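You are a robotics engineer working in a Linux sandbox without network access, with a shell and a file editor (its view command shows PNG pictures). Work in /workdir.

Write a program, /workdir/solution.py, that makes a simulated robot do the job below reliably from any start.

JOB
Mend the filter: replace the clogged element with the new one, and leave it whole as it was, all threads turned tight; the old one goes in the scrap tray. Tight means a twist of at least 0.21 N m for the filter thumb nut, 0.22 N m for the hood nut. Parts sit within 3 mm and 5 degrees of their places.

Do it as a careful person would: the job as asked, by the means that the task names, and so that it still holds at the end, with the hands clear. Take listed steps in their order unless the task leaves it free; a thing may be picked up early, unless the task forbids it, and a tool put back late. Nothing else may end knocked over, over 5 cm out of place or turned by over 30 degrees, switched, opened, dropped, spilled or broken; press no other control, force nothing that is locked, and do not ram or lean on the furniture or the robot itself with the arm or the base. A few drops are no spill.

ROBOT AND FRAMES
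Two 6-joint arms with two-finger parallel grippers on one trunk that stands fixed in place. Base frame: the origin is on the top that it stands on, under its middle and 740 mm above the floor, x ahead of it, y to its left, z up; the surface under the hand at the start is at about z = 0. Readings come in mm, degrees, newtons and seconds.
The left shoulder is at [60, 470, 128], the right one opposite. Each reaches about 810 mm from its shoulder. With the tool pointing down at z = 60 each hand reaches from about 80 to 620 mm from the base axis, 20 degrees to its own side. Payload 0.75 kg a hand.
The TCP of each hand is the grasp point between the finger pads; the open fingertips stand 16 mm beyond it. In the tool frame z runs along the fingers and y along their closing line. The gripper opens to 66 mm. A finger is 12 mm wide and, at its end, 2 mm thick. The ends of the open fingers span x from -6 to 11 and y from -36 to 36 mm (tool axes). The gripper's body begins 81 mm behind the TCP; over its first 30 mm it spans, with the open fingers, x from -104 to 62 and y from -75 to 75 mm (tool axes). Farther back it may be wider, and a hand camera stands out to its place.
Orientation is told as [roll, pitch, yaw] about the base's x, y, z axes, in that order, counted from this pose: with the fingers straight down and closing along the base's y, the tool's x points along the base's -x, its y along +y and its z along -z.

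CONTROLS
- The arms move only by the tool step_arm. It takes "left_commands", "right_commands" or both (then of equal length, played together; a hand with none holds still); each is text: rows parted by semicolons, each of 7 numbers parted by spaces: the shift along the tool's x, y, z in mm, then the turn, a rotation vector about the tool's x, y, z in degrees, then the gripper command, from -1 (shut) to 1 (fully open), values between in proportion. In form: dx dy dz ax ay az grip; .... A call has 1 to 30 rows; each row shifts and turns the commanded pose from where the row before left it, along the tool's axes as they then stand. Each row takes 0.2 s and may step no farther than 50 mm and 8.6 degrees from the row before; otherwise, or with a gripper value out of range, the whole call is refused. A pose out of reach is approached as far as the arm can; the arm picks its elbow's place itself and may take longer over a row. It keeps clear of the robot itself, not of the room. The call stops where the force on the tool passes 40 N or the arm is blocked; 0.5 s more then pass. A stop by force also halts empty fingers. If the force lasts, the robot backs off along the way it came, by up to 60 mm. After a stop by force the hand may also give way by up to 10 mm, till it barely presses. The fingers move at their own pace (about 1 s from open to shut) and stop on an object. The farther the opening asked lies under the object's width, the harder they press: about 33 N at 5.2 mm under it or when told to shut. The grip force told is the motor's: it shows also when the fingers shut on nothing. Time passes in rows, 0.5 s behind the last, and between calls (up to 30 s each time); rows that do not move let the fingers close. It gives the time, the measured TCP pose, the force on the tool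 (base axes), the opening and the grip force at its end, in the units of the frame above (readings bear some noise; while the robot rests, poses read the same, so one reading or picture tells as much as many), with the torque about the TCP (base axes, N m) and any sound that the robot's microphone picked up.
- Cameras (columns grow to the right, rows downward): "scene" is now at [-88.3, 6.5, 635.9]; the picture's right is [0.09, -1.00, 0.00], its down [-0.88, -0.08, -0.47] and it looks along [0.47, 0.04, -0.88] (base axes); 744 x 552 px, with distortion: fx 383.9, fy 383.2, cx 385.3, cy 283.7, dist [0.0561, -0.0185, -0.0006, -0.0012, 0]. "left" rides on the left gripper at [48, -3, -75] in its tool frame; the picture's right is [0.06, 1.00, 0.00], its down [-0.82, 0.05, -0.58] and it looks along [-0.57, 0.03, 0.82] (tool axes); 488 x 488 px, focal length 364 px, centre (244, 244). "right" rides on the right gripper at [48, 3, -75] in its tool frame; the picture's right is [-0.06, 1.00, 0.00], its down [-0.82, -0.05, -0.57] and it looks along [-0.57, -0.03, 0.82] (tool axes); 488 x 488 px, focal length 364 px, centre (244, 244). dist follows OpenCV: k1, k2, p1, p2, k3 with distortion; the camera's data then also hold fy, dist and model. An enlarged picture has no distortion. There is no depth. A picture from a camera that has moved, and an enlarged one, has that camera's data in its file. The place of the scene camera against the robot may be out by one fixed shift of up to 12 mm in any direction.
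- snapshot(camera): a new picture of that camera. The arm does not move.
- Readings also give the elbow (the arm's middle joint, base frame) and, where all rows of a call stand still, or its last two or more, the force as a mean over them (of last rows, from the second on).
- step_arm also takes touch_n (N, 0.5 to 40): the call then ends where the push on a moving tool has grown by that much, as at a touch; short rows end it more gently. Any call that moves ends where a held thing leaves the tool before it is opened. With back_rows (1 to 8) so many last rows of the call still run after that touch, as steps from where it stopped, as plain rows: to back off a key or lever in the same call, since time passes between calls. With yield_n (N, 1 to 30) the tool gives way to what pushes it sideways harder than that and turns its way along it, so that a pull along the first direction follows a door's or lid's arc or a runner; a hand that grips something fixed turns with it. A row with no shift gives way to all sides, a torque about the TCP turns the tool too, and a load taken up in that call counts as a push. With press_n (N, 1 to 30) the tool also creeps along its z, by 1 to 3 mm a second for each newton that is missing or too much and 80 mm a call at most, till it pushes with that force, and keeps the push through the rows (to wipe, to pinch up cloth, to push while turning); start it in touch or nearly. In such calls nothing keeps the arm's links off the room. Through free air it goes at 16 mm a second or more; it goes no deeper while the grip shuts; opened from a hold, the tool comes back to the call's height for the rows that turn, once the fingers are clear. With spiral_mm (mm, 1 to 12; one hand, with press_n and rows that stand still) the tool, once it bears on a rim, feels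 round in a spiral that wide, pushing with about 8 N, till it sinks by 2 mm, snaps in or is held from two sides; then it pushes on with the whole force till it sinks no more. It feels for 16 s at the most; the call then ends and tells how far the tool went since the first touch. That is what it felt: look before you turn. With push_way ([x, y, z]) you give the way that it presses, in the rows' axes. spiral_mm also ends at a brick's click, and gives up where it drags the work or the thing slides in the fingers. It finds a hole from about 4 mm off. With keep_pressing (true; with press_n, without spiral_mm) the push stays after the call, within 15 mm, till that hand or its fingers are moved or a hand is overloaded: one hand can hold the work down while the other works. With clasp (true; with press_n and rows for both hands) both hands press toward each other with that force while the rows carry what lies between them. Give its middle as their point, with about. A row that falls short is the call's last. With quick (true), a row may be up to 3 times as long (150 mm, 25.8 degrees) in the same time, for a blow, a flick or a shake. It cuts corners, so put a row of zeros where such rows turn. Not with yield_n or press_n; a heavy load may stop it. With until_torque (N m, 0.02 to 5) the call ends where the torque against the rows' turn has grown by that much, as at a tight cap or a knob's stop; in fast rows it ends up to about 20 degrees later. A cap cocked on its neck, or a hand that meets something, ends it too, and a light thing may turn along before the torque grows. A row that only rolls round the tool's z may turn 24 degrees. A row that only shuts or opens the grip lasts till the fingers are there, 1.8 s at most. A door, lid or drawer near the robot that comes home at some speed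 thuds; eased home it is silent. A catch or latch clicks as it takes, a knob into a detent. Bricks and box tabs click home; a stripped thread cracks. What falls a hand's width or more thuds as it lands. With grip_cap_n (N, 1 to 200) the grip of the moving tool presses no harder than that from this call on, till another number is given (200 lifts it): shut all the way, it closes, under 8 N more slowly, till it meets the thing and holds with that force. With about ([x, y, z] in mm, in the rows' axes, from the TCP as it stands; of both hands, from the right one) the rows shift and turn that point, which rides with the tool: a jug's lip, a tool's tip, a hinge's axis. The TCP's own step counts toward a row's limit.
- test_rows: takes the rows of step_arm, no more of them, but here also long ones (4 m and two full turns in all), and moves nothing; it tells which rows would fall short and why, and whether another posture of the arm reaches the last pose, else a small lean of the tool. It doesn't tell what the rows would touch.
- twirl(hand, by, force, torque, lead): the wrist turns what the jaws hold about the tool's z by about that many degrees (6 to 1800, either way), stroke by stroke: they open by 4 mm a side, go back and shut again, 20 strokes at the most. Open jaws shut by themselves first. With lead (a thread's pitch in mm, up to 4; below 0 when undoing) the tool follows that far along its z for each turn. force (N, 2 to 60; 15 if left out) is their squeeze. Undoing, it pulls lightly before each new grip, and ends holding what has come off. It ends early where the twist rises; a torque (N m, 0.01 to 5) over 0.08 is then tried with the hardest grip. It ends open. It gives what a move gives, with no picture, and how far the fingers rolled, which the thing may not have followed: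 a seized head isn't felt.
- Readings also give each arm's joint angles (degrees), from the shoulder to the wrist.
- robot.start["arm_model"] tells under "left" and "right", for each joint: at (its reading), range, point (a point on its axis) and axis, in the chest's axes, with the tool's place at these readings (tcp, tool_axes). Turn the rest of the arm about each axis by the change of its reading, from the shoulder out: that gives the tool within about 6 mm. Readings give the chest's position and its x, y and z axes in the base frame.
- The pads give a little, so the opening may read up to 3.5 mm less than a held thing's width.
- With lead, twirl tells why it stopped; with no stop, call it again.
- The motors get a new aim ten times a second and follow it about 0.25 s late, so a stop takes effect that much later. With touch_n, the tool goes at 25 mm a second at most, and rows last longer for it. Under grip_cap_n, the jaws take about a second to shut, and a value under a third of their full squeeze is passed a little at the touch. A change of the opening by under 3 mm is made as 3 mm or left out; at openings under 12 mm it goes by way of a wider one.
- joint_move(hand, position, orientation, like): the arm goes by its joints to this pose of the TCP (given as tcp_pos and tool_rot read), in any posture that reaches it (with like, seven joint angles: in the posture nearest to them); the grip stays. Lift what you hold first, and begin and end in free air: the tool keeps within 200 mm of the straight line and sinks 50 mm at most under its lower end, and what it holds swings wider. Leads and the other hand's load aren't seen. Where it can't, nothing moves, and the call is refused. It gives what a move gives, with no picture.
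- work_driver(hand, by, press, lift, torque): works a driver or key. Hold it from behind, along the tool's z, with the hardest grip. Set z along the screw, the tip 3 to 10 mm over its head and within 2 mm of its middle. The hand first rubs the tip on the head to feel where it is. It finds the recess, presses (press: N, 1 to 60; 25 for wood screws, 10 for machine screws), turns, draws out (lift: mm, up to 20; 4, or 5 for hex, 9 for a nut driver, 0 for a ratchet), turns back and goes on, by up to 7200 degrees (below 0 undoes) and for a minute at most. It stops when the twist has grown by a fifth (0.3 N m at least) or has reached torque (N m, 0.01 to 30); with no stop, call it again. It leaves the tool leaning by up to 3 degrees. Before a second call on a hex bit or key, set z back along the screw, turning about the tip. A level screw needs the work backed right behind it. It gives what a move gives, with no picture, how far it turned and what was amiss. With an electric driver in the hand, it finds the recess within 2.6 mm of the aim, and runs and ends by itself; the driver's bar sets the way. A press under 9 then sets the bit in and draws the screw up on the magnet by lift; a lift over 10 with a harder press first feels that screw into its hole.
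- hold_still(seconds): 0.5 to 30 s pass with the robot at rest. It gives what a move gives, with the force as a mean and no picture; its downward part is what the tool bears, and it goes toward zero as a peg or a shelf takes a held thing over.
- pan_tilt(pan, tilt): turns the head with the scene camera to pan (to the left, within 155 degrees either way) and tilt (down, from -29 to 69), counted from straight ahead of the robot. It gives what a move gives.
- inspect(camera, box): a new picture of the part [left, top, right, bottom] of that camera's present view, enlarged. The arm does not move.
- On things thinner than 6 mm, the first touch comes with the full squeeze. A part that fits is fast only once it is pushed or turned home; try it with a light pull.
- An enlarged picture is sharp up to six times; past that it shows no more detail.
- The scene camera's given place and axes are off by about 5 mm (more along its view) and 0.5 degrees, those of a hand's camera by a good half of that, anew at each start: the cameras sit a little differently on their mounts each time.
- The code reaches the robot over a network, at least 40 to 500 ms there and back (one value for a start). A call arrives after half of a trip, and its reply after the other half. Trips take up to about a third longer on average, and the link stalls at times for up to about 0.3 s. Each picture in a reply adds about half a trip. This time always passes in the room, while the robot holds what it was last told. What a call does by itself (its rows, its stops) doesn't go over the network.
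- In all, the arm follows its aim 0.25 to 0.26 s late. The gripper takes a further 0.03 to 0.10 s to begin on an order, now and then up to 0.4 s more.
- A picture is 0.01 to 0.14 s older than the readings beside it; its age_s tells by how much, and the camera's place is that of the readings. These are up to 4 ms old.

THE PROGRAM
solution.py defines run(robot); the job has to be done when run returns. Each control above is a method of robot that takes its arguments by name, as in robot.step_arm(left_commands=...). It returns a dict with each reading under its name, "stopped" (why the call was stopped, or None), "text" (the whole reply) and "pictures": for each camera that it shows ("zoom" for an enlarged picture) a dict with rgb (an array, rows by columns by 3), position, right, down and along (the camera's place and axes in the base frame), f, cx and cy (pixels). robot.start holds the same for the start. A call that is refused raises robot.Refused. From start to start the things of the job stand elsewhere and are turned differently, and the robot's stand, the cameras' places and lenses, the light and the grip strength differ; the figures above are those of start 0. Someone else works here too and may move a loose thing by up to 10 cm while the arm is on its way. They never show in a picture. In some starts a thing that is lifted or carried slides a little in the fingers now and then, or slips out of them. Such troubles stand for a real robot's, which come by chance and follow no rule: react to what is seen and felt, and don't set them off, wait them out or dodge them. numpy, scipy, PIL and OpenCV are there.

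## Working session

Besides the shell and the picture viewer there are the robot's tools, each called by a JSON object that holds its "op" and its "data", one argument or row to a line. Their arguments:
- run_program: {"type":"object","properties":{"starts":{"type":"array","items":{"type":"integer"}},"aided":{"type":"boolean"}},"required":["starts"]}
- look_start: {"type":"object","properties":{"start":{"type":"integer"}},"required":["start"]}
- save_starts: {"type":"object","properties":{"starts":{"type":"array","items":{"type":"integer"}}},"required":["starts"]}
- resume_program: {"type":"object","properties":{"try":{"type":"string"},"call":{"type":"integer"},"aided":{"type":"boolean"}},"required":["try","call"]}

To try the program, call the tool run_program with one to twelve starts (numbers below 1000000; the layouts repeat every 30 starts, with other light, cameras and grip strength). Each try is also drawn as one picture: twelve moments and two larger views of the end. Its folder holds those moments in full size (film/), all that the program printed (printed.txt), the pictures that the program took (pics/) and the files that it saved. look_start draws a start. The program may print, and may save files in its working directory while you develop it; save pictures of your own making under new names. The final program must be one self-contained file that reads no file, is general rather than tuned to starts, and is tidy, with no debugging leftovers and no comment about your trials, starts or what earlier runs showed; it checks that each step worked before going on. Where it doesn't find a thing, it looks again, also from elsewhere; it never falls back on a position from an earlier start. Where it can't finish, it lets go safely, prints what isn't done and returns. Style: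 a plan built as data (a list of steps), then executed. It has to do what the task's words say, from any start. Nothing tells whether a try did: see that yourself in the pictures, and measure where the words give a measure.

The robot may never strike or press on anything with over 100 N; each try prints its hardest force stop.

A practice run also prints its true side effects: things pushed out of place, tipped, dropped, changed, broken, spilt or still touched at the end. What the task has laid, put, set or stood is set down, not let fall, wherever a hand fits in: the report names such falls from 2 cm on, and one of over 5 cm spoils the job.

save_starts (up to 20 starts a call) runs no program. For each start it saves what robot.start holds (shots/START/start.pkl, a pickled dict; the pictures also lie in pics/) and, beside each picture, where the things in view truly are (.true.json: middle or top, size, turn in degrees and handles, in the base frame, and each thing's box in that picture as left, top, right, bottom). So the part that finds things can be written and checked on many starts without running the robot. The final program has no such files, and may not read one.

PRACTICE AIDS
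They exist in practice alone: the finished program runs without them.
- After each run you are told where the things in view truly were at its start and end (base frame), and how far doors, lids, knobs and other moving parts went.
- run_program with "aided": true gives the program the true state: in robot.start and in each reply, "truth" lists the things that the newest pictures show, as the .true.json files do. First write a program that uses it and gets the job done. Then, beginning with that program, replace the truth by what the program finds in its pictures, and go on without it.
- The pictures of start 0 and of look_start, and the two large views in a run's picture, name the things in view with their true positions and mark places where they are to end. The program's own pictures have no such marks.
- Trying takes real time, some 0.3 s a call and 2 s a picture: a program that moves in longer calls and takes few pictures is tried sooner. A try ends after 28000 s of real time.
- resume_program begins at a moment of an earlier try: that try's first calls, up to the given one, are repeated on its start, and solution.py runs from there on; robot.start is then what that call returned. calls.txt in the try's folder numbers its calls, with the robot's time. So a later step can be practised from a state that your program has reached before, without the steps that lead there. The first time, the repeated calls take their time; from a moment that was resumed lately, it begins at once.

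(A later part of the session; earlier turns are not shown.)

```bash
cd /workdir/dev; cat src/3_vision.py; cat spy.py; cat drops.sh tr.sh
```

```text
# ---------------------------------------------------------------- seeing

SURE, PLAIN = 0.45, 0.65        # shares of a thing's edges that a picture bears out


class View:
    """A picture with its camera. The mask tells which pixels show the room, not the fingers."""

    def __init__(self, picture, frame=None):
        self.picture, self.rgb = picture, np.asarray(picture["rgb"], np.float32)
        self.frame = camera_frame(picture) if frame is None else frame
        self.focal = np.array([picture["f"], picture.get("fy", picture["f"])], float)
        self.centre = np.array([picture["cx"], picture["cy"]], float) - 0.5
        self.distortion = np.array(picture.get("dist", np.zeros(5)), float)
        self.smooth = cv2.GaussianBlur(self.rgb, (0, 0), 0.7)
        self.mask = np.zeros(self.rgb.shape[:2], np.uint8)
        self.mask[3:-3, 3:-3] = 1
        self.slopes = {}

    def project(self, points, frame=None):
        frame = self.frame if frame is None else frame
        local = (points - frame[:3, 3]) @ frame[:3, :3]
        flat = local[..., :2] / np.maximum(local[..., 2:], 1.0)
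        if self.distortion.any():
            square = np.minimum((flat ** 2).sum(-1, keepdims=True), 3.0)
            flat = flat * (1 + square * (self.distortion[0] + square * self.distortion[1]))
        return flat * self.focal + self.centre

    def ground(self, pixels, height=0.0):
        """The points at this height that the pixels show."""
        matrix = np.array([[self.focal[0], 0, self.centre[0]], [0, self.focal[1], self.centre[1]], [0, 0, 1]])
        flat = cv2.undistortPoints(np.reshape(pixels, (-1, 1, 2)).astype(float), matrix, self.distortion)[:, 0]
        rays = np.c_[flat, np.ones(len(flat))] @ self.frame[:3, :3].T
        return self.frame[:3, 3] + rays * (height - self.frame[2, 3]) / np.minimum(rays[:, 2:], -0.05)

    def across(self, points, tangents):
        """Pixels of edge points, and the unit vectors across the edge there."""
        pixels = self.project(points)
        along = self.project(points + 0.1 * tangents) - pixels
        along /= norm(along, axis=-1, keepdims=True) + 1e-12
        return pixels, np.stack([-along[..., 1], along[..., 0]], -1)

    def cells(self, pixels):
        rows, columns = self.mask.shape
        whole = np.rint(pixels).astype(int)
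        return np.clip(whole[..., 1], 0, rows - 1), np.clip(whole[..., 0], 0, columns - 1)

    def shows(self, pixels):
        return self.mask[self.cells(pixels)] > 0

    def scale_at(self, point):
        """Pixels a millimetre."""
        return self.focal[0] / max((point - self.frame[:3, 3]) @ self.frame[:3, 2], 20.0)

    def slope(self, blur):
        """Per pixel: strength of the edge times (cos, sin) of twice its normal's angle."""
        if blur not in self.slopes:
            image = cv2.GaussianBlur(np.log(self.rgb + 25), (0, 0), blur)
            dx, dy = (cv2.Sobel(image, -1, *order) * blur / 8 for order in ((1, 0), (0, 1)))
            field = np.stack([(dx * dx - dy * dy).mean(2), 2 * (dx * dy).mean(2)], -1)
            size = norm(field, axis=2, keepdims=True) + 1e-12
            self.slopes[blur] = field / size * np.minimum(np.sqrt(size) / 0.05, 1) * self.mask[..., None]
        return self.slopes[blur]

    def nearest_edges(self, pixels, normals, reach):
        """How far along each normal the picture's edge lies, and whether there is one."""
        steps = np.arange(-np.ceil(reach) - 1, np.ceil(reach) + 1.1, 0.5)
        sideways = normals[:, ::-1] * [1, -1]
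        profile = 0
        for aside in (-1.2, 0, 1.2):
            spots = ((pixels + aside * sideways)[:, None] + normals[:, None] * steps[:, None]).astype(np.float32)
            profile = profile + cv2.remap(self.smooth, spots, None, cv2.INTER_LINEAR, borderMode=cv2.BORDER_REPLICATE) / 3
        jump = norm(profile[:, 2:] - profile[:, :-2], axis=2)
        before, here, after = jump[:, :-2], jump[:, 1:-1], jump[:, 2:]
        contrast = here / (profile[:, 2:-2].mean(2) + 25)
        merit = np.minimum(contrast, 0.2) * ((here >= before) & (here > after)) * np.exp(-(steps[2:-2] / reach) ** 2)
        best = np.arange(len(pixels)), merit.argmax(1)
        fine = (before - after)[best] / np.minimum((before + after - 2 * here)[best], -1e-6)
        return steps[2:-2][best[1]] + np.clip(fine, -1, 1) / 4, (merit[best] > 0) & (contrast[best] > 0.04)


def camera_frame(picture):
    left, _, right = np.linalg.svd(np.array([picture["right"], picture["down"], picture["along"]], float).T)
    return pose(picture["position"], left @ right)


def edge_points(shape, eye, gap):
    """Points on a shape's edges and outline as seen from the eye, about gap apart, and their tangents."""
    points, tangents = [], []
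    lines, rings = list(shape.lines), list(shape.rings)
    for radius, foot, top in shape.tiers:
        rings += [(radius, foot), (radius, top)] if top - foot > 2 else [(radius, top)]
        if top - foot > 4:
            half = np.degrees(np.arccos(min(radius / max(norm(eye[:2]), 1e-6), 1.0)))
            for side in (-half, half):
                rim = spin(2, bearing(eye) + side)[:, 0] * radius
                lines.append((rim + foot * UP, rim + top * UP))
    for radius, z in rings:
        angle = np.linspace(0, 2 * np.pi, max(int(2 * np.pi * radius / gap), 12), endpoint=False)
        points.append(np.stack([radius * np.cos(angle), radius * np.sin(angle), z + 0 * angle], 1))
        tangents.append(np.stack([-np.sin(angle), np.cos(angle), 0 * angle], 1))
    for start, end in lines:
        way = np.subtract(end, start)
        shares = np.linspace(0, 1, max(int(norm(way) / gap), 2) + 2)[1:-1, None]
        points.append(start + shares * way)
        tangents.append(np.tile(way / norm(way), (len(shares), 1)))
    return np.vstack(points), np.vstack(tangents)


def hidden(points, eye, things):
    """Which points lie behind or within one of the things, each a (shape, frame)."""
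    covered = np.zeros(len(points), bool)
    for shape, frame in things:
        back = inv(frame)
        start = carried(back, eye)
        rays = carried(back, points) - start + 1e-9
        square, dot = (rays[:, :2] ** 2).sum(1), rays[:, :2] @ start[:2]
        for radius, foot, top in shape.tiers:
            root = dot ** 2 - square * (start[:2] @ start[:2] - (radius - 0.3) ** 2)
            half = np.sqrt(np.maximum(root, 0))
            ends = (np.array([[foot - 0.01], [top - 0.2]]) - start[2]) / rays[:, 2]
            enter = np.maximum(np.maximum((-dot - half) / square, ends.min(0)), 0)
            leave = np.minimum(np.minimum((-dot + half) / square, ends.max(0)), 1)
            covered |= (root > 0) & (enter < leave - 0.002)
    return covered


def visible_edges(view, things, others=(), gap=2.5):
    """The edge points of the things that neither they nor the others hide, with their tangents."""
    eye = view.frame[:3, 3]
    points, tangents = [], []
    for shape, frame in things:
        own, along = edge_points(shape, carried(inv(frame), eye), gap)
        points.append(carried(frame, own))
        tangents.append(along @ frame[:3, :3].T)
    points, tangents = np.vstack(points), np.vstack(tangents)
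    seen = ~hidden(points, eye, list(things) + list(others))
    return points[seen], tangents[seen]


def best_shift(view, points, tangents, shifts, grid):
    """Of the shifts, which lie grid apart, the one that lays the edges best on the picture's."""
    middle = shifts.mean(0)
    if not len(points):
        return middle
    _, normals = view.across(points + middle, tangents)
    doubled = np.stack([normals[:, 0] ** 2 - normals[:, 1] ** 2, 2 * normals[:, 0] * normals[:, 1]], -1)
    blur = max(round(0.6 * grid * view.scale_at(points.mean(0) + middle) * 2) / 2, 1.0)
    cells = view.cells(view.project(points + shifts[:, None]))
    counted = np.maximum(view.mask[cells].sum(1), 0.6 * len(points))
    scores = (view.slope(blur)[cells] * doubled).sum((1, 2)) / counted
    return shifts[scores.argmax()]


def lattice(reach, grid):
    """Shifts up to reach = (x, y, z) either way."""
    steps = [np.arange(-(r // grid), r // grid + 1) * grid for r in reach]
    return np.stack(np.meshgrid(*steps), -1).reshape(-1, 3).astype(float)


@dataclass
class Match:
    """Edge points of a model and the lines in a picture on which they were found."""
    view: View
    points: np.ndarray
    spots: np.ndarray
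    normals: np.ndarray
    sought: int

    def misses(self, move=np.eye(4), camera=None):
        return ((self.view.project(carried(move, self.points), camera) - self.spots) * self.normals).sum(1)

    def share(self, move=np.eye(4), camera=None):
        """How many of the edge points sought lie on an edge of the picture."""
        slack = max(0.25 * self.view.scale_at(self.points.mean(0)), 0.9) if len(self.points) else 0
        return np.sum(np.abs(self.misses(move, camera)) < slack) / max(self.sought, 40)


def match_edges(view, points, tangents, reach):
    pixels, normals = view.across(points, tangents)
    shown = view.shows(pixels)
    if not shown.any():
        return Match(view, points[:0], pixels[:0], normals[:0], 0)
    points, pixels, normals = points[shown], pixels[shown], normals[shown]
    off, found = view.nearest_edges(pixels, normals, reach)
    return Match(view, points[found], (pixels + normals * off[:, None])[found], normals[found], len(points))


def solve(misses, start, doubt, noise, expected=0.0):
    """Robust fit of values to misses, in pixels, which count less beyond noise.

    The values are expected with the covariance `doubt`. Gives them and their new covariance.
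    """
    values, known = np.array(start, float), inv(doubt)
    for _ in range(4):
        now = misses(values)
        slopes = np.stack([(misses(values + step) - now) * 1e3 for step in np.eye(len(values)) * 1e-3], 1)
        weights = 1 / (1 + (now / noise) ** 2) / (3 * noise) ** 2
        doubt = inv(slopes.T * weights @ slopes + known)
        values -= doubt @ (slopes.T * weights @ now + known @ (values - expected))
    return values, doubt


def spread(*sizes):
    """Covariance of independent values of these likely sizes."""
    return np.diag(np.square(np.hstack(sizes)))


def guesses(doubt, count):
    """No change, and then changes of the sizes that the doubt allows."""
    return np.random.default_rng(0).multivariate_normal(np.zeros(len(doubt)), doubt, count) * (np.arange(count) > 0)[:, None]


def locate(view, things, reach, leeway, others=(), grid=1.5):
    """Search within reach = (x, y, z) of where the things are thought to be, and fit them as one, within the leeway.

    Gives the move and the share of their edges that the picture bears out.
    """
    shape, frame = things[0]
    pivot = pose(carried(frame, UP * shape.height / 2))

    def move(change):
        return nudged(pivot, change) @ inv(pivot)

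    def edges(change, gap):
        return visible_edges(view, [(shape, move(change) @ frame) for shape, frame in things], others, gap)

    best = np.eye(4), 0.0
    for change in guesses(spread(leeway), 8):
        change[:3] += best_shift(view, *edges(change, 3.5), lattice(reach, grid), grid)
        expected = np.r_[change[:3] * np.sign(reach), STILL]
        for near in (4, 3, 2, 1.5, 1.5):
            match, undo = match_edges(view, *edges(change, 2.5), near), inv(move(change))
            change, _ = solve(lambda x: match.misses(move(x) @ undo), change, spread(leeway), near / 4, expected)
        best = max(best, (move(change), match.share(move(change) @ undo)), key=lambda result: result[1])
        if best[1] > 0.85:
            break
    return best


def locate_loose(view, shape, frame, reach, grid=1.5):
    """Find a thing that stands or lies on the ground near this frame. Gives its frame and its share."""
    move, share = locate(view, [(shape, frame)], (reach, reach, 0), (3, 3, 2.5, 0.5, 0.5, 8 if lies(frame) else 0.01), grid=grid)
    return levelled(move @ frame), share


def finger_corners(width, side):
    """In the tool frame: the tip's far and near inner corners, its near outer one, and points up two edges."""
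    corners = np.array([(-1.95, 0, 16.5), (7.65, 0.1, 16.5), (7.65, 1.95, 16.5), (12.7, 12.7, -8), (-22.5, 5.7, -40)])
    return (corners + [0, width / 2, 0]) * [1, side, 1]


def mask_fingers(view, tool, width):
    for side in (1, -1):
        far, near, outer, back, inner = finger_corners(width, side)
        outline = [far, near, outer, outer + 2.2 * (back - outer), (0, side * (width / 2 + 30), -55), far + 1.4 * (inner - far)]
        polygon = np.rint(view.project(carried(tool, outline))).astype(np.int32)
        cv2.fillPoly(view.mask, [polygon], 0)
        cv2.polylines(view.mask, [polygon], True, 0, 7)


def camera_on_tool(picture, given, width):
    """Where a hand camera truly sits on its tool, found from the fingers in its picture."""
    view, edges = View(picture, given), []
    for side in (1, -1):
        far, near, outer, back, inner = finger_corners(width, side)
        edges += [(near, far), (outer, back), (far, inner)]
    points, tangents = edge_points(Shape("fingers", lines=tuple(edges)), UP, 1.2)
    start = np.r_[-best_shift(view, points, tangents, lattice((10, 10, 10), 1.0), 1.0), STILL]
    change = start
    for reach in (5, 3, 2, 1.5):
        view.frame = nudged(given, change)
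        match = match_edges(view, points, tangents, reach)
        change, _ = solve(lambda x: match.misses(camera=nudged(given, x)), change, spread([3] * 3, [0.25] * 3), reach / 4)
    return nudged(given, change)




# ================= DEBUG HELPERS =================
import pickle, time, traceback, sys, os
from PIL import Image
np.set_printoptions(precision=1, suppress=True, linewidth=220)
LOG = open("log.txt", "w", buffering=1)
class Spy:
    def __init__(s, robot):
        s.r = robot; s.start = robot.start; s.Refused = robot.Refused; s.log = []; s.truth = {}; s.base = 0; s.last = robot.start; s.fresh = set()
        s.note(robot.start)
    def note(s, rep):
        if rep.get("pictures"):
            s.fresh = set()
            for t in rep.get("truth", []) or []:
                if "centre" in t:
                    o = s.truth.get(t["name"]); j = getattr(s, "job", None)
                    held = j and any(a.held and a.held.name == t["name"] for a in j.arms)
                    if o and not held and o["foot_top_z"][0] < 10 and t["foot_top_z"][0] < 10 and (norm(np.subtract(o["centre"], t["centre"])) > 4 or abs(o.get("tilt", 0) - t.get("tilt", 0)) > 5):
                        say("    !! MOVED", t["name"], o["centre"], "->", t["centre"], "tilt", t.get("tilt"))
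                    s.truth[t["name"]] = t; s.fresh.add(t["name"])
    def __getattr__(s, name):
        if name in ("job", "busy"): raise AttributeError(name)
        f = getattr(s.r, name)
        def call(**k):
            rep = f(**k); s.log.append((name, k, {a: b for a, b in rep.items() if a not in ("pictures", "truth")})); s.note(rep)
            if "clock" in rep: s.last = rep
            if rep.get("stopped") and "until_torque" not in k: say("    stopped:", rep["stopped"])
            for line in rep.get("text", "").split("\n"):
                if "sound" in line.lower() or "heard" in line.lower(): say("    ", line[:150])
            return rep
        return call
SPY = [None]
def say(*a):
    r = SPY[0]; print(f"[{len(r.log) + r.base}]" if r else "", *a, file=LOG)
def tr(name):
    r = SPY[0]; t = r.truth.get(name)
    if not t: return ""
    return f"{'' if name in r.fresh else 'old '}true {t['centre'][:2]} z{t['foot_top_z'][0]} tilt {t.get('tilt')} yaw {t.get('yaw')}"
def hook(cls, name, after):
    f = getattr(cls, name)
    def g(*a, **k):
        out = f(*a, **k); after(out, *a, **k); return out
    g.__name__ = name; setattr(cls, name, g)
SHARES = []
_locate = locate
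def locate(*a, **k):
    out = _locate(*a, **k); SHARES.append(round(float(out[1]), 2)); return out
def shares():
    s = list(SHARES); SHARES.clear(); return s
_cal = Arm.calibrate
def _calibrate(arm, *a, **k):
    t = arm.tool; s = _cal(arm, *a, **k); say(f"  cal {arm.side} {s:.2f}", (arm.tool - t)[:3, 3], arm.errors); return s
Arm.calibrate = _calibrate
def _grip(arm):
    g = arm.grip; n = arm.lean; d = arm.held.grip(n) @ inv(g)
    return f"lean {n} slid {carried(g, [2, 0, TIP]) - carried(arm.held.grip(n), [2, 0, TIP])} {turn_of(d[:3, :3])}"
hook(Job, "sight_load", lambda o, j, arm: say("  load", shares(), _grip(arm), f"w {arm.width} at", arm.load[:3, 3], tr(arm.held.name)))
hook(Job, "sight_part", lambda o, j, arm, part, *a: say("  part", shares(), carried(j.bench.loose[part], UP * part.height / 2 * lies(j.bench.loose[part])), f"LIES {bearing(j.bench.loose[part][:, 2]):.0f}" * int(lies(j.bench.loose[part])), tr(part.name)))
hook(Job, "grasp", lambda o, j, arm, part, goal: say(f"  grasp {arm.side} w {arm.width} miss", arm.miss(goal)[:3]))
hook(Job, "draw_up", lambda o, j, arm, *a: say(f"  draw_up {o:.2f} of", a, f"q6 {arm.joints[5]:.0f}"))
hook(Job, "find_filter", lambda o, j: say("  filter", shares(), j.bench.filter[:3, 3], j.camera_error, tr("hood nut")))
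hook(Job, "survey", lambda o, j, *a: (shares(), say("  survey", {p.name: (f[:3, 3].round().tolist(), round(tilt_of(f))) for p, f in j.bench.loose.items()}, "tray", j.bench.tray is not None and j.bench.tray[:2, 3], "leaflet", j.bench.leaflet is not None and j.bench.leaflet[:2, 3])))
hook(Arm, "feel", lambda o, arm, goal, *a, **k: say(f"  feel {bool(o)} F {arm.force} tw {arm.twist:.2f}", "load" if arm.held else "tool", (arm.load if arm.held else arm.tool)[:3, 3]))
_cot = camera_on_tool
def camera_on_tool(*a):
    o = _cot(*a); say(f"  mount", (o - a[1])[:3, 3]); return o
def checkpoint(job, k):
    r = job.robot; ov = job.bench.overview
    state = dict(job=dict((a, b) for a, b in job.__dict__.items() if a not in ("robot", "arms", "bench", "carry_out")), arms=[{a: b for a, b in arm.__dict__.items() if a != "robot"} for arm in job.arms],
                 bench={a: b for a, b in job.bench.__dict__.items() if a != "overview"}, truth=r.truth, call=len(r.log) + r.base, step=k)
    def enc(x):
        if isinstance(x, Part): return ("PART", x.name)
        if isinstance(x, dict): return {enc(a): enc(b) for a, b in x.items()}
        if isinstance(x, list): return [enc(a) for a in x]
        return x
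    if ov is not None:
        state["ov"] = f"ov{id(ov)}.pkl"
        if not os.path.exists(state["ov"]): pickle.dump((ov.view.picture, ov.view.frame), open(state["ov"], "wb"))
    pickle.dump(enc(state), open(f"ck{state['call']}.pkl", "wb"))
def restore(job, folder, call):
    names = {p.name: p for p in (*AS_FOUND, NEW_ELEMENT)}
    def dec(x):
        if isinstance(x, tuple) and len(x) == 2 and isinstance(x[0], str) and x[0] == "PART": return names[x[1]]
        if isinstance(x, dict): return {dec(a): dec(b) for a, b in x.items()}
        if isinstance(x, list): return [dec(a) for a in x]
        return x
    st = dec(pickle.load(open(f"{folder}/ck{call}.pkl", "rb")))
    job.__dict__.update(st["job"]); job.bench.__dict__.update(st["bench"]); job.robot.truth = st["truth"]; job.robot.base = st["call"]
    for arm, d in zip(job.arms, st["arms"]): arm.__dict__.update(d)
    if "ov" in st: job.bench.overview = Overview(View(*pickle.load(open(f"{folder}/{st['ov']}", "rb"))))
    return st["step"]
hook(Overview, "tray", lambda o, ov: say(f"  tray {o[1]:.2f}", o[0][:2, 3], tr("scrap tray")))
hook(Overview, "shows_tray", lambda o, ov, f: say("  shows_tray", o, round(ov.red[ov.covered([(TRAY, f)])].mean(), 2), ov.red[ov.covered([(TRAY, f)])].sum(), ov.red[ov.covered([(TRAY, f)], 121) & ~ov.covered([(TRAY, f)])].sum()))
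hook(Job, "seek_on_rod", lambda o, j, ov, part: say("  on rod?", part.name, shares()[-1:], j.bench.stack.get(part), tr(part.name)))
hook(Job, "seek_on_table", lambda o, j, cam, ov: say("  on table", cam, sorted(shares())[::-1][:9], {p.name: f[:3, 3].round().tolist() for p, f in j.bench.loose.items()}))
def _top(o, j, arm):
    part = list(j.bench.stack)[-1]; say(f"  top {part.name}", shares()[-1:], f"z {j.bench.stack[part]:.1f}", tr(part.name))
hook(Job, "check_stack", _top)
def print(*a, file=None, _p=print):
    if file: return _p(*a, file=file)
    r = SPY[0]; _p(f"[{len(r.log) + r.base}]", str(a[0])[:130]); say("PRINT", *a, shares(), [(x.side, x.width) for x in r.job.arms])
    if str(a[0]).startswith("Trouble"):
        checkpoint(r.job, r.step); say("   ", tr(r.busy))
_run, _Job, _PLAN = run, Job, list(PLAN)
def run(robot):
    global Job
    robot = SPY[0] = Spy(robot)
    if RESUME: robot.start = {**robot.start, "pictures": pickle.load(open("/workdir/shots/0/start.pkl", "rb"))["pictures"]}
    job = robot.job = _Job(robot); first = 0
    if RESUME: first = restore(job, *RESUME); AFTER(job)
    PLAN[:] = _PLAN[first:]; robot.step = first - 1
    class Job(_Job):
        def __new__(cls, robot): return job
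    def carry_out(step, *args):
        robot.step += 1; robot.busy = args[0].name if args else None; checkpoint(job, robot.step)
        say("==", step.__name__, robot.busy, "t", robot.last["clock"])
        return _Job.carry_out(job, step, *args)
    job.carry_out = carry_out
    try: _run(robot)
    except Exception as e:
        say(traceback.format_exc()[-900:], shares()); print(f"CRASH {e!r}")
    pickle.dump(robot.log, open("log.pkl", "wb"))
RESUME = None
AFTER = lambda job: None
#!/bin/bash
for f in ../runs/$1_*/log.txt; do echo "# $(echo $f | cut -c9-20)"; grep -E "DROP|LANDED|PRINT Trouble|left the tool;" $f | grep -v "dropped\|stopped:" | sed -E 's/PRINT Trouble: //; s/\. \[.*//; s/yaw.* \|/|/; s/\.0//g' | awk '{k=$0; sub(/^\[[0-9]+\] /,"",k); if(!(k in s)) print; s[k]=1}' | cut -c1-150; done
#!/bin/bash
# usage: tr.sh run_start [before] [after] [which troubles]
grep -n -B${2:-4} -A${3:-6} -m${4:-1} "PRINT Trouble" /workdir/runs/$1/log.txt | cut -d- -f2- | sed 's/^[0-9]*://' | cut -c1-230
```

```bash
cd /workdir/dev; cat drop.py; ./drops.sh 039 | head -70; grep -n "DROP" -A25 ../runs/039_start116/log.txt | cut -c1-260 | head -60
```

```text
# ---- DEV ONLY: let parts fall at random moments of a carry
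DROP = dict(rng=None, steps=set(), p={"filter hood": 0.25, "new element": 0.7, "clogged element": 0.7}, other=0.3)
_move = Job.move
def _dmove(job, arm, goal):
    r = SPY[0]
    if DROP["rng"] is None: DROP["rng"] = np.random.default_rng(int(abs(sum(r.start["left_tcp_pos"]) * 1000 + sum(r.start["right_tcp_pos"]) * 10)))
    rng = DROP["rng"]
    if arm.held and r.step not in DROP["steps"]:
        DROP["steps"].add(r.step)
        if rng.random() < DROP["p"].get(arm.held.name, DROP["other"]):
            for other in job.arms:
                if other is not arm: job.rest(other)
            path = arm.sweep(job.bench.route(arm, goal), 24); k = int(rng.integers(1, len(path))); name = arm.held.name
            play = arm.play
            def dropping(rows, **o):
                rows = rows[:k + 3]; return play([(s, t, w if i < k else min(arm.width + 8, 66)) for i, (s, t, w) in enumerate(rows)], **o)
            arm.play = dropping; arm.follow(path[:k + 2]); del arm.play
            z = arm.load[:3, 3]; arm.shut(); arm.wait(2)
            say("DROP", name, "from", z)
            raise Trouble("dropped " + name)
    return _move(job, arm, goal)
Job.move = _dmove
_recover = Job.recover
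def _rec(job, pan):
    _recover(job, pan); r = SPY[0]
    say("LANDED", r.busy, tr(r.busy), "| seen", [(f[:3, 3].round().tolist(), round(tilt_of(f))) for p, f in job.bench.loose.items() if p.name == r.busy], [round(h) for p, h in job.bench.stack.items() if p.name == r.busy])
Job.recover = _rec
# 039_start112
[122] DROP hood nut from [182.2   6.2 177.6]
[147] LANDED hood nut true [170, 0] z156 tilt 0 | seen [] [157]
[326] DROP clamp disc from [201.4  27.8 185.5]
[349] LANDED clamp disc true [170, 0] z102 tilt 0 | seen [] [103]
[428] DROP baffle disc from [304.2 375.3 175.4]
[452] LANDED baffle disc true [283, 374] z0 tilt 0 | seen [([296, 383, 3], 0)] []
[563] DROP baffle disc from [179.4   5.6 180.6]
[590] LANDED baffle disc true [212, 108] z0 tilt 180 | seen [([223, 114, 2], 0)] []
[700] the clamp disc is not where it was
[724] LANDED clamp disc true [194, 289] z0 tilt 0 | seen [([206, 297, 1], 0)] []
[742] DROP clamp disc from [219.2 244.4 158.5]
[764] LANDED clamp disc true [249, 283] z0 tilt 0 | seen [([261, 291, 2], 0)] []
# 039_start113
[97] DROP hood nut from [ 125.2 -130.9  115.3]
[109] LANDED hood nut true [122, -121] z0 tilt 0 | seen [([125, -134, -1], 0)] []
[233] DROP clamp disc from [ 124.8 -224.1   64.3]
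[251] LANDED clamp disc old true [270, -100] z173 tilt 0 | seen [([152, -246, -1], 0)] []
[268] DROP charcoal cartridge from [ 303.  -204.9  188.5]
[285] LANDED charcoal cartridge old true [271, -100] z82 tilt 0 | seen [([260, -235, -1], 0)] []
[301] DROP baffle disc from [ 294.9 -346.   182.7]
[325] LANDED baffle disc old true [270, -100] z73 tilt 0 | seen [([304, -308, -2], 0)] []
[344] DROP clogged element from [156.6 114.8 153.5]
[367] LANDED clogged element old true [270, -100] z28 tilt 0 | seen [([136, 130, 2], 0)] []
[445] DROP baffle disc from [ 272.1 -113.4  182.4]
[464] LANDED baffle disc old true [270, -100] z73 tilt 0 | seen [([380, -318, -0], 0)] []
[831] DROP hood nut from [ 123.8 -134.4  180.4]
[842] LANDED hood nut true [304, -220] z0 tilt 180 | seen [([306, -231, -1], 0)] []
[845] the hood nut is not where it was
[855] LANDED hood nut true [304, -220] z0 tilt 180 | seen [([305, -231, -1], 0)] []
[1147] the hood nut does not go on
[1157] LANDED hood nut true [241, -513] z284 tilt 179 | seen [] []
[1423] LANDED hood nut true [244, -512] z283 tilt 179 | seen [] []
[1704] LANDED hood nut true [242, -511] z287 tilt 179 | seen [] []
# 039_start114
[219] DROP filter thumb nut from [ 233.7 -266.2  147.2]
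[237] LANDED filter thumb nut old true [270, -99] z174 tilt 0 | seen [([278, -284, -2], 0)] []
[254] DROP clamp disc from [ 201.1 -145.6  189.7]
[278] LANDED clamp disc old true [270, -100] z102 tilt 0 | seen [([81, -135, -2], 0)] []
[350] DROP clogged element from [289.6  85.6  53. ]
[378] LANDED clogged element old true [270, -100] z28 tilt 0 | seen [([298, 84, 3], 0)] []
[397] DROP new element from [ 272.3 -104.1  200. ]
[442] LANDED new element old true [320, -257] z0 tilt 0 | seen [] [28]
[661] DROP filter thumb nut from [ 285.  -140.7  186.4]
[680] LANDED filter thumb nut true [505, -132] z0 tilt 180 | seen [([508, -136, -2], 0)] []
[719] the right arm was stopped (stopped in row 3 (right hand): the held thing left the tool; the commanded pose is now the measured one)
[740] LANDED filter thumb nut true [505, -99] z0 tilt 180 | seen [([508, -103, -2], 0)] []
[948] the right arm was stopped (stopped in row 1 (right hand): the force on the tool passed its limit at 40 N (the readings are from after the stop);
[971] LANDED filter thumb nut true [236, -523] z282 tilt 178 | seen [] []
[1090] LANDED filter thumb nut true [239, -522] z281 tilt 178 | seen [] []
[1190] the fingers missed the filter thumb nut
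[1211] LANDED filter thumb nut true [270, -101] z111 tilt 180 | seen [] [118]
[1319] LANDED filter thumb nut true [269, -100] z111 tilt 180 | seen [] [117]
[1462] the filter thumb nut does not get tight
[1482] LANDED filter thumb nut true [270, -100] z111 tilt 180 | seen [] [111]
# 039_start115
[367] DROP new element from [ 154.  -172.2  191.9]
[389] LANDED new element true [141, -188] z0 tilt 0 | seen [([142, -193, 2], 0)] []
[513] DROP charcoal cartridge from [ 279.6 -338.   185.4]
[534] LANDED charcoal cartridge true [288, -343] z-5 tilt 90 | seen [([651, -655, 1], 0)] []
[537] the charcoal cartridge is not where it was
[644] LANDED charcoal cartridge true [288, -343] z-5 tilt 90 | seen [] []
[644] the charcoal cartridge is not to be seen
[665] LANDED charcoal cartridge true [288, -343] z-5 tilt 90 | seen [([661, -659, -1], 0)] []
[695] LANDED charcoal cartridge true [288, -343] z-5 tilt 90 | seen [([662, -661, 0], 0)] []
[727] LANDED charcoal cartridge true [288, -343] z-5 tilt 90 | seen [([675, -672, -2], 0)] []
# 039_start116
[254] DROP clamp disc from [ 321.4 -193.7  190.5]
[274] LANDED clamp disc true [301, -141] z0 tilt 0 | seen [([295, -143, -0], 0)] []
[320] DROP baffle disc from [ 266.6 -597.8  204.6]
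74:[254] DROP clamp disc from [ 321.4 -193.7  190.5]
75-[254] PRINT Trouble: dropped clamp disc. [] [('right', 0.0), ('left', 65.9)]
76-[254]     true [220.0, -49.0] z173.0 tilt 0 yaw -91.0
77-[262]   tray 1.00 [336.  171.8] old true [346.0, 173.0] z0.0 tilt 0 yaw -128.0
78-[274]   on table scene [0.89, 0.76, 0.74, 0.69, 0.65, 0.64, 0.64, 0.49, 0.28] {'filter thumb nut': [231.0, -287.0, -1.0], 'hood nut': [217.0, -211.0, 0.0], 'clamp disc': [295.0, -143.0, -0.0], 'new element': [103.0, -207.0, 1.0], 'filter hood': [436.0, -606
79-[274]   survey {'new element': ([103.0, -207.0, 1.0], 0), 'hood nut': ([217.0, -211.0, 0.0], 0), 'filter hood': ([436.0, -606.0, -2.0], 0), 'filter thumb nut': ([231.0, -287.0, -1.0], 0), 'clamp disc': ([295.0, -143.0, -0.0], 0)} tray [336.  171.8] leaflet 
80-[274] LANDED clamp disc true [301.0, -141.0] z0.0 tilt 0 yaw -110.0 | seen [([295.0, -143.0, -0.0], 0)] []
81-[274] == set_aside charcoal cartridge t 525.9
82-[279]   cal right 0.69 [-0.  -0.4  0.7] [ -0.   -0.2   0.   -2.   -1.   -2.4 -14.1   2.5   0.5]
83-[279]   top charcoal cartridge [0.94] z 82.0 true [219.0, -50.0] z82.0 tilt 0 yaw -90.0
84-[282]   grasp right w 44.1 miss [-0.4 -0.7 -0.6]
85-[286]   load [0.91] lean 0 slid [ 1.3  0.1 -1.1] [-0.1 -0.2 -0. ] w 44.1 at [214.3 -52.6 171.5] true [220.0, -52.0] z170.0 tilt 1 yaw -91.0
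86-[290]   load [1.0] lean 0 slid [ 1.3  0.1 -1. ] [-0.1 -0.2 -0. ] w 44.1 at [ 319.2 -479.7   53.9] true [330.0, -478.0] z53.0 tilt 1 yaw -162.0
87-[295]   feel True F [-2.7  1.  24.6] tw 0.17 load [ 322.6 -480.5    0.4]
88-[299]   part [0.98] [ 322.7 -480.2    0.8]  true [333.0, -478.0] z0.0 tilt 0 yaw -162.0
89-[300] == set_aside baffle disc t 588.3
90-[306]   cal right 0.71 [-0.4  0.1  0.1] [  0.   -0.2   0.   -2.   -1.   -2.4 -14.1   2.4   0.6]
91-[306]   top baffle disc [0.9] z 73.0 true [219.0, -50.0] z73.0 tilt 0 yaw -90.0
92-[312]   grasp right w 51.9 miss [-0.2 -0.4 -0.5]
93-[316]   load [0.94] lean 0 slid [ 1.1  0.1 -1.5] [ 0.2 -0.   0. ] w 51.9 at [214.3 -51.9 174.1] true [221.0, -51.0] z172.0 tilt 0 yaw -91.0
94-[318]      heard: thud
95:[320] DROP baffle disc from [ 266.6 -597.8  204.6]
96-[320] PRINT Trouble: dropped baffle disc. [] [('right', 0.0), ('left', 65.9)]
97-[320]     true [221.0, -51.0] z172.0 tilt 0 yaw -91.0
98-[328]   tray 1.00 [336.  171.8] old true [346.0, 173.0] z0.0 tilt 0 yaw -128.0
99-[338]   on table scene [0.99, 0.98, 0.85, 0.75, 0.74, 0.69, 0.69, 0.53, 0.52] {'baffle disc': [295.0, -581.0, -0.0], 'charcoal cartridge': [328.0, -482.0, -0.0], 'filter thumb nut': [230.0, -287.0, -1.0], 'hood nut': [217.0, -211.0, 0.0], 'clamp disc': [295
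100-[338]   survey {'new element': ([103.0, -207.0, 1.0], 0), 'hood nut': ([217.0, -211.0, 0.0], 0), 'filter hood': ([436.0, -605.0, -2.0], 0), 'filter thumb nut': ([230.0, -287.0, -1.0], 0), 'clamp disc': ([295.0, -143.0, 1.0], 0), 'charcoal cartridge': ([328
101-[338] LANDED baffle disc true [300.0, -577.0] z0.0 tilt 0 yaw 169.0 | seen [([295.0, -581.0, -0.0], 0)] []
102-[338] == scrap clogged element t 649.3
103-[344]   cal left 0.72 [-0.2 -0.6  0.4] [ 0.3  0.   0.4 -0.8  2.3 -0.1  1.6  1.   0.7]
104-[344]   top clogged element [0.87] z 28.0 true [219.0, -50.0] z28.0 tilt 0 yaw -90.0
105-[349]   grasp left w 47.6 miss [-0.   0.3  0.3]
106-[352]   load [0.79] lean 28 slid [ 2.2 -0.  -1.9] [ 0.  -0.6  0. ] w 47.6 at [213.8 -48.5 171.9] true [219.0, -49.0] z171.0 tilt 0 yaw -90.0
107:[356] DROP clogged element from [337.2 173.1  58. ]
108-[356] PRINT Trouble: dropped clogged element. [] [('right', 24.2), ('left', 0.0)]
109-[356]     true [219.0, -49.0] z171.0 tilt 0 yaw -90.0
110-[364]   tray 1.00 [337.2 170.3] old true [346.0, 173.0] z0.0 tilt 0 yaw -128.0
111-[375]   on table scene [0.99, 0.98, 0.86, 0.84, 0.84, 0.76, 0.75, 0.7, 0.68] {'baffle disc': [295.0, -581.0, -0.0], 'charcoal cartridge': [328.0, -482.0, -0.0], 'filter thumb nut': [231.0, -287.0, -1.0], 'clogged element': [339.0, 174.0, 6.0], 'clamp disc'
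112-[375]   survey {'new element': ([103.0, -207.0, 1.0], 0), 'hood nut': ([217.0, -211.0, 0.0], 0), 'filter hood': ([437.0, -606.0, -2.0], 0), 'filter thumb nut': ([231.0, -287.0, -1.0], 0), 'clamp disc': ([295.0, -143.0, -0.0], 0), 'charcoal cartridge': ([32
113-[375] LANDED clogged element true [345.0, 174.0] z4.0 tilt 0 yaw -37.0 | seen [([339.0, 174.0, 6.0], 0)] []
114-[375] == put_on new element t 717.4
115-[379]   part [0.87] [  99.8 -204.2    1.6]  true [110.0, -205.0] z0.0 tilt 0 yaw 3.0
116-[383]   part [0.79] [ 100.2 -203.9    1.8]  true [110.0, -205.0] z0.0 tilt 0 yaw 3.0
117-[389]   grasp right w 48.8 miss [-1.   0.   0.4]
118-[392]   load [0.72] lean 28 slid [ 0.8  0.1 -0.5] [-0.4 -0.4 -0. ] w 48.8 at [ 102.4 -202.7   23.2] true [112.0, -204.0] z21.0 tilt 0 yaw 3.0
119-[394]      heard: thud
120:[396] DROP new element from [ 103.8 -199.   190.4]
121-[396] PRINT Trouble: dropped new element. [] [('right', 0.0), ('left', 24.2)]
122-[396]     true [112.0, -204.0] z21.0 tilt 0 yaw 3.0
123-[405]   tray 1.00 [335.9 170.4] old true [346.0, 173.0] z0.0 tilt 0 yaw -128.0
124-[413]   on table scene [0.99, 0.98, 0.85, 0.85, 0.85, 0.78, 0.77, 0.7, 0.67] {'baffle disc': [295.0, -581.0, 0.0], 'charcoal cartridge': [328.0, -482.0, -1.0], 'filter thumb nut': [230.0, -287.0, -1.0], 'clogged element': [339.0, 174.0, 6.0], 'hood nut': [
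125-[413]   survey {'hood nut': ([217.0, -211.0, 0.0], 0), 'filter hood': ([434.0, -603.0, 0.0], 0), 'filter thumb nut': ([230.0, -287.0, -1.0], 0), 'clamp disc': ([295.0, -143.0, 1.0], 0), 'charcoal cartridge': ([328.0, -482.0, -1.0], 0), 'baffle disc': ([295
126-[413] LANDED new element true [95.0, -210.0] z0.0 tilt 0 yaw 2.0 | seen [([88.0, -212.0, 1.0], 0)] []
127-[417]   part [0.9] [  84.9 -210.     1.7]  true [95.0, -210.0] z0.0 tilt 0 yaw 2.0
128-[421]   part [0.82] [  85.1 -209.8    2.1]  true [95.0, -210.0] z0.0 tilt 0 yaw 2.0
129-[424]   grasp right w 48.8 miss [ 0.3 -0.8 -0.1]
130-[427]   load [0.77] lean 28 slid [ 2.3  0.1 -0.2] [-0.2  0.1  0. ] w 48.8 at [  87.4 -205.8   24.9] true [97.0, -206.0] z22.0 tilt 1 yaw 2.0
131-[432]   load [0.77] lean 28 slid [ 2.3  0.1 -0.2] [-0.3  0.1  0. ] w 48.8 at [212.6 -51.1 169.9] true [219.0, -50.0] z167.0 tilt 1 yaw -112.0
132-[432]   cal right 0.23 [0. 0. 0.] [  0.   -0.2   0.   -2.   -1.   -2.4 -14.1   2.4   0.6]
133-[455]   feel False F [0.7 2.3 4.3] tw 0.03 load [211.9 -50.7  38.2]
```

```bash
cd /workdir/dev; sed -n 134,400p ../runs/039_start116/log.txt | grep -v "on table\|survey\|tray" | cut -c1-220 | head -50; echo; ./drops.sh 039 | sed -n 70,140p
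```

```text
[458]   load [0.7] lean 28 slid [ 2.1  0.1 -0. ] [-0.2 -0.  -0. ] w 48.8 at [214.1 -48.2  50.3] true [219.0, -47.0] z48.0 tilt 0 yaw -113.0
[458]   cal right 0.75 [-0.5  0.  -0.9] [  0.2  -0.2   0.   -2.   -0.9  -2.3 -13.    2.1  -0.2]
[465]   feel True F [-0.1 -2.6 17.9] tw 0.04 load [215.  -50.4  29.2]
[469]   cal right 0.71 [-0.4 -1.  -0.2] [  0.2  -0.3   0.1  -1.9  -1.   -2.2 -13.2   1.3  -0.3]
[469]   top new element [0.83] z 28.0 true [220.0, -49.0] z28.0 tilt 0 yaw -112.0
[470] == put_on baffle disc t 877.9
[474]   part [0.87] [ 288.8 -578.    -0.7]  true [300.0, -577.0] z0.0 tilt 0 yaw 169.0
[479]   part [0.94] [ 288.9 -578.6   -0.2]  true [300.0, -577.0] z0.0 tilt 0 yaw 169.0
[483]   grasp right w 52.6 miss [-0.1 -0.2  0.3]
[486]   load [0.97] lean 0 slid [-0.5  0.1 -0.1] [ 0.3 -0.1  0. ] w 52.6 at [ 289.8 -578.3   19.3] true [301.0, -577.0] z19.0 tilt 1 yaw 169.0
[489]      heard: thud
[491] DROP baffle disc from [ 378.8 -313.6  220. ]
[491] PRINT Trouble: dropped baffle disc. [] [('right', 0.0), ('left', 48.0)]
[491]     true [301.0, -577.0] z19.0 tilt 1 yaw 169.0
[514] LANDED baffle disc true [296.0, -316.0] z0.0 tilt 180 yaw -6.0 | seen [([291.0, -318.0, -1.0], 0)] []
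[518]   part [0.97] [ 285.3 -316.6    0.2]  true [296.0, -316.0] z0.0 tilt 180 yaw -6.0
[522]   part [0.89] [ 285.6 -316.9    0.4]  true [296.0, -316.0] z0.0 tilt 180 yaw -6.0
[530]   grasp right w 51.9 miss [0.  1.  0.4]
[533]   load [0.9] lean 0 slid [ 1.2  0.1 -0.7] [-0.3 -0.3 -0. ] w 51.9 at [ 286.2 -315.    22.1] true [297.0, -313.0] z22.0 tilt 180 yaw -6.0
[538]   load [0.92] lean 0 slid [ 1.2  0.1 -0.6] [-0.2 -0.2 -0. ] w 51.9 at [212.  -50.7 168.1] true [219.0, -49.0] z167.0 tilt 179 yaw -70.0
[538]   cal right 0.79 [ 0.7 -0.2 -0.2] [  0.2  -0.3   0.1  -2.   -1.1  -2.2 -12.8   0.9  -0.7]
[555]   feel True F [ 0.8  2.7 16.7] tw -0.05 load [214.5 -51.9  73.5]
[559]   cal right 0.72 [ 0.   0.6 -0.1] [  0.2  -0.3   0.1  -2.   -1.1  -2.2 -12.8   1.3  -1. ]
[559]   top baffle disc [0.85] z 73.0 old true [219.0, -49.0] z167.0 tilt 179 yaw -70.0
[561] == put_on charcoal cartridge t 1014.5
[565]   part [0.98] [ 324.  -480.    -0.7]  old true [333.0, -478.0] z0.0 tilt 0 yaw -162.0
[569]   part [0.97] [ 324.1 -480.2   -0.5]  old true [333.0, -478.0] z0.0 tilt 0 yaw -162.0
[575]   grasp right w 44.1 miss [ 0.2  0.7 -0.3]
[579]   load [1.0] lean 0 slid [-0.5  0.   0.2] [ 0.2 -0.7  0. ] w 44.1 at [ 324.  -481.2   20.3] old true [333.0, -478.0] z0.0 tilt 0 yaw -162.0
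[582]      heard: thud
[584] DROP charcoal cartridge from [223.5 -56.8 181.5]
[584] PRINT Trouble: dropped charcoal cartridge. [] [('right', 0.0), ('left', 65.9)]
[584]     old true [333.0, -478.0] z0.0 tilt 0 yaw -162.0
[605]   on rod? charcoal cartridge [0.19] None old true [333.0, -478.0] z0.0 tilt 0 yaw -162.0
[608] LANDED charcoal cartridge old true [333.0, -478.0] z0.0 tilt 0 yaw -162.0 | seen [([292.0, 3.0, -0.0], 0)] []
[612]   part [0.98] [289.6   0.4   0.2]  old true [333.0, -478.0] z0.0 tilt 0 yaw -162.0
[617]   part [0.95] [289.3   0.6   0.3]  old true [333.0, -478.0] z0.0 tilt 0 yaw -162.0
[624]   grasp left w 44.9 miss [-0.7  0.8  0.6]
[627]   load [0.86] lean 35 slid [ 0.7 -0.  -1.5] [-0.1  0.6  0. ] w 44.9 at [292.5  -1.2  21.5] old true [333.0, -478.0] z0.0 tilt 0 yaw -162.0
[628] PRINT Trouble: there is no room for the charcoal cartridge. [] [('right', 24.2), ('left', 44.9)]
[628]     old true [333.0, -478.0] z0.0 tilt 0 yaw -162.0
[647] LANDED charcoal cartridge old true [333.0, -478.0] z0.0 tilt 0 yaw -162.0 | seen [] []
[647] PRINT Trouble: there is no room for the charcoal cartridge. [] [('right', 48.0), ('left', 44.9)]
[647]     old true [333.0, -478.0] z0.0 tilt 0 yaw -162.0
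[659] LANDED charcoal cartridge old true [333.0, -478.0] z0.0 tilt 0 yaw -162.0 | seen [] []
[659] PRINT Trouble: there is no room for the charcoal cartridge. [] [('right', 65.9), ('left', 44.9)]
[659]     old true [333.0, -478.0] z0.0 tilt 0 yaw -162.0
[669] LANDED charcoal cartridge old true [333.0, -478.0] z0.0 tilt 0 yaw -162.0 | seen [] []
[669] PRINT Trouble: there is no room for the charcoal cartridge. [] [('right', 65.9), ('left', 44.9)]
[669]     old true [333.0, -478.0] z0.0 tilt 0 yaw -162.0

[320] DROP baffle disc from [ 266.6 -597.8  204.6]
[338] LANDED baffle disc true [300, -577] z0 tilt 0 | seen [([295, -581, -0], 0)] []
[356] DROP clogged element from [337.2 173.1  58. ]
[375] LANDED clogged element true [345, 174] z4 tilt 0 | seen [([339, 174, 6], 0)] []
[396] DROP new element from [ 103.8 -199.   190.4]
[413] LANDED new element true [95, -210] z0 tilt 0 | seen [([88, -212, 1], 0)] []
[491] DROP baffle disc from [ 378.8 -313.6  220. ]
[514] LANDED baffle disc true [296, -316] z0 tilt 180 | seen [([291, -318, -1], 0)] []
[584] DROP charcoal cartridge from [223.5 -56.8 181.5]
[608] LANDED charcoal cartridge old true [333, -478] z0 tilt 0 | seen [([292, 3, -0], 0)] []
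[628] there is no room for the charcoal cartridge
[647] LANDED charcoal cartridge old true [333, -478] z0 tilt 0 | seen [] []
[701] LANDED None  | seen [] []
# 039_start117
[233] DROP filter thumb nut from [149.1  53.9 180.4]
[259] LANDED filter thumb nut true [186, 172] z0 tilt 180 | seen [([181, 169, -1], 0)] []
[361] DROP clogged element from [153.6 249.8 206.7]
[392] LANDED clogged element true [155, 227] z4 tilt 0 | seen [([152, 225, 3], 0)] []
[415] DROP new element from [244.9  55.4 210. ]
[443] LANDED new element old true [230, -141] z19 tilt 0 | seen [([126, -96, 1], 0)] []
[642] the filter thumb nut is out of reach
[715] the filter thumb nut is not where it was
# 039_start118
[152] DROP filter hood from [279.1   9.8 180. ]
[193] LANDED filter hood true [270, -1] z20 tilt 0 | seen [] [20]
[310] DROP filter thumb nut from [241.6  15.  180.8]
[353] LANDED filter thumb nut true [55, 46] z0 tilt 180 | seen [([61, 55, -1], 0)] []
[456] DROP clogged element from [219.  131.8 207.6]
[509] LANDED clogged element true [196, -50] z-6 tilt 90 | seen [([194, -62, 26], 90)] []
[509] the clogged element has fallen out of reach
[538] LANDED clogged element true [196, -50] z-6 tilt 90 | seen [([194, -62, 25], 90)] []
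[576] LANDED clogged element true [196, -50] z-6 tilt 90 | seen [([217, -24, 26], 90)] []
[618] LANDED clogged element true [196, -50] z-6 tilt 90 | seen [([192, -61, 26], 90)] []
# 039_start119
[227] DROP filter thumb nut from [126.  163.2 180.1]
[249] LANDED filter thumb nut true [485, -30] z0 tilt 0 | seen [([501, -38, -0], 0)] []
[300] DROP charcoal cartridge from [395.5 213.5  54.8]
[323] LANDED charcoal cartridge true [394, 216] z0 tilt 0 | seen [([408, 210, -0], 0)] []
[340] DROP baffle disc from [381.8 191.6 184.4]
[363] LANDED baffle disc true [347, 144] z0 tilt 0 | seen [([360, 137, -1], 0)] []
[385] DROP clogged element from [278.8 292.2  57.2]
[413] LANDED clogged element true [268, 306] z4 tilt 0 | seen [([281, 299, 4], 0)] []
[434] DROP new element from [282.2  45.2 174.1]
[485] LANDED new element true [270, 50] z28 tilt 0 | seen [] [29]
[604] DROP charcoal cartridge from [278.6  44.  175.4]
[631] LANDED charcoal cartridge true [271, 50] z82 tilt 0 | seen [] [83]
[691] the clamp disc sits askew in the fingers
[711] LANDED clamp disc true [244, 530] z279 tilt 1 | seen [] []
[835] the left arm was stopped (stopped in row 10 (left hand): the held thing left the tool; the commanded pose is now the measured one)
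[857] LANDED filter thumb nut true [130, -54] z0 tilt 0 | seen [([143, -61, -1], 0)] []
[995] DROP filter hood from [280.2  42.3 174.7]
[1162] LANDED filter hood true [258, 57] z23 tilt 21 | seen [] []
[1162] the filter hood is not to be seen
# 039_start120
[321] DROP charcoal cartridge from [350.4 286.4 174.8]
[348] LANDED charcoal cartridge true [306, 269] z0 tilt 180 | seen [([312, 265, -2], 0)] []
[846] DROP hood nut from [275.2  -4.  182.5]
[856] LANDED hood nut true [293, 113] z0 tilt 180 | seen [([295, 108, -0], 0)] []
[1153] the hood nut does not go on
[1162] LANDED hood nut true [242, 526] z283 tilt 180 | seen [] []
[1448] LANDED hood nut true [241, 527] z285 tilt 179 | seen [] []
[1752] LANDED hood nut true [243, 528] z285 tilt 180 | seen [] []
[2056] LANDED hood nut true [241, 526] z287 tilt 179 | seen [] []
# 039_start121
[136] DROP filter hood from [ 351.9 -570.9  193. ]
[160] LANDED filter hood true [406, -486] z-15 tilt 90 | seen [([376, -536, 35], 90)] []
[160] the filter hood has fallen out of reach
[181] LANDED filter hood true [406, -486] z-15 tilt 90 | seen [([376, -536, 36], 90)] []
[201] LANDED filter hood true [406, -486] z-15 tilt 90 | seen [([376, -536, 37], 90)] []
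[220] LANDED filter hood true [406, -486] z-15 tilt 90 | seen [([375, -537, 35], 90)] []
[241] LANDED filter hood true [406, -486] z-15 tilt 90 | seen [([375, -536, 36], 90)] []
```

```bash
cd /workdir/dev; cat slips.py; python3 slips.py 2>&1 | tail -40 | cut -c1-200
```

```text
import pickle,glob,sys,re
import numpy as np
for f in sorted(glob.glob('../runs/0[23]*/log.pkl')):
    try: L=pickle.load(open(f,'rb'))
    except Exception: continue
    txt=open(f[:-3]+'txt').read() if glob.glob(f[:-3]+'txt') else ''
    for i,(n,k,r) in enumerate(L):
        if r.get('stopped') and 'left the tool' in r['stopped']:
            side='left' if 'left_commands' in k else 'right'
            j=i-1
            while j>0 and not (side+'_gripper_force' in L[j][2] and L[j][2][side+'_gripper_force']<5): j-=1
            g=L[j+1][2]
            steps=[(int(m[1]),m[2]) for m in re.finditer(r'\[(\d+)\] == (.*) t ',txt)]
            st=[s for c,s in steps if c<=i][-1:] 
            print(f[8:-8],i,st,'grasp',np.round(g.get(side+'_tcp_pos',[0])),'lost',np.round(r[side+'_tcp_pos']),'dt',round(r['clock']-g.get('clock',0),1))
027_start11 113 ['set_aside filter hood'] grasp [266. -54. 155.] lost [266. -53. 184.] dt 2.3
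027_start12 311 ['scrap clogged element'] grasp [267.   1.  74.] lost [268.   2. 127.] dt 3.6
027_start21 204 ['set_aside clamp disc'] grasp [275. -97. 122.] lost [276. -97. 171.] dt 2.9
028_start26 190 ['set_aside filter thumb nut'] grasp [220. -54. 138.] lost [218. -55. 181.] dt 10.2
028_start3 689 ['put_on filter hood'] grasp [ 442. -576.  134.] lost [ 444. -577.  159.] dt 2.6
028_start7 229 ['set_aside clamp disc'] grasp [177. -60. 123.] lost [176. -59. 179.] dt 3.4
029_start29 608 ['put_on filter thumb nut'] grasp [127.  54.  16.] lost [126.  49. 187.] dt 8.4
029_start32 612 ['put_on filter thumb nut'] grasp [ 276. -206.   18.] lost [ 277. -204.   40.] dt 2.3
029_start39 261 ['set_aside clamp disc'] grasp [220.  -7. 120.] lost [222.  -6. 192.] dt 4.7
034_start63 448 ['put_on baffle disc'] grasp [383. 305.  19.] lost [219.  -3. 192.] dt 15.9
034_start66 138 ['set_aside filter hood'] grasp [225. -13. 151.] lost [224. -13. 202.] dt 3.2
036_start74 702 ['put_on filter hood'] grasp [ 456. -598.  136.] lost [ 465. -603.  260.] dt 9.9
036_start77 314 ['set_aside baffle disc'] grasp [168. -46.  91.] lost [ 391. -435.   65.] dt 21.4
036_start84 127 ['set_aside filter hood'] grasp [266. -97. 155.] lost [ 376. -194.  339.] dt 13.3
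036_start93 270 ['set_aside clamp disc'] grasp [219.  -2. 120.] lost [220.  -1. 150.] dt 2.7
038_start104 392 ['scrap clogged element'] grasp [ 265. -101.   81.] lost [ 264. -101.  115.] dt 2.7
039_start114 718 ['put_on filter thumb nut'] grasp [ 488. -102.   26.] lost [479. -88.  40.] dt 1.6
039_start119 834 ['put_on filter thumb nut'] grasp [135. -44.  16.] lost [137. -52. 131.] dt 9.1
```

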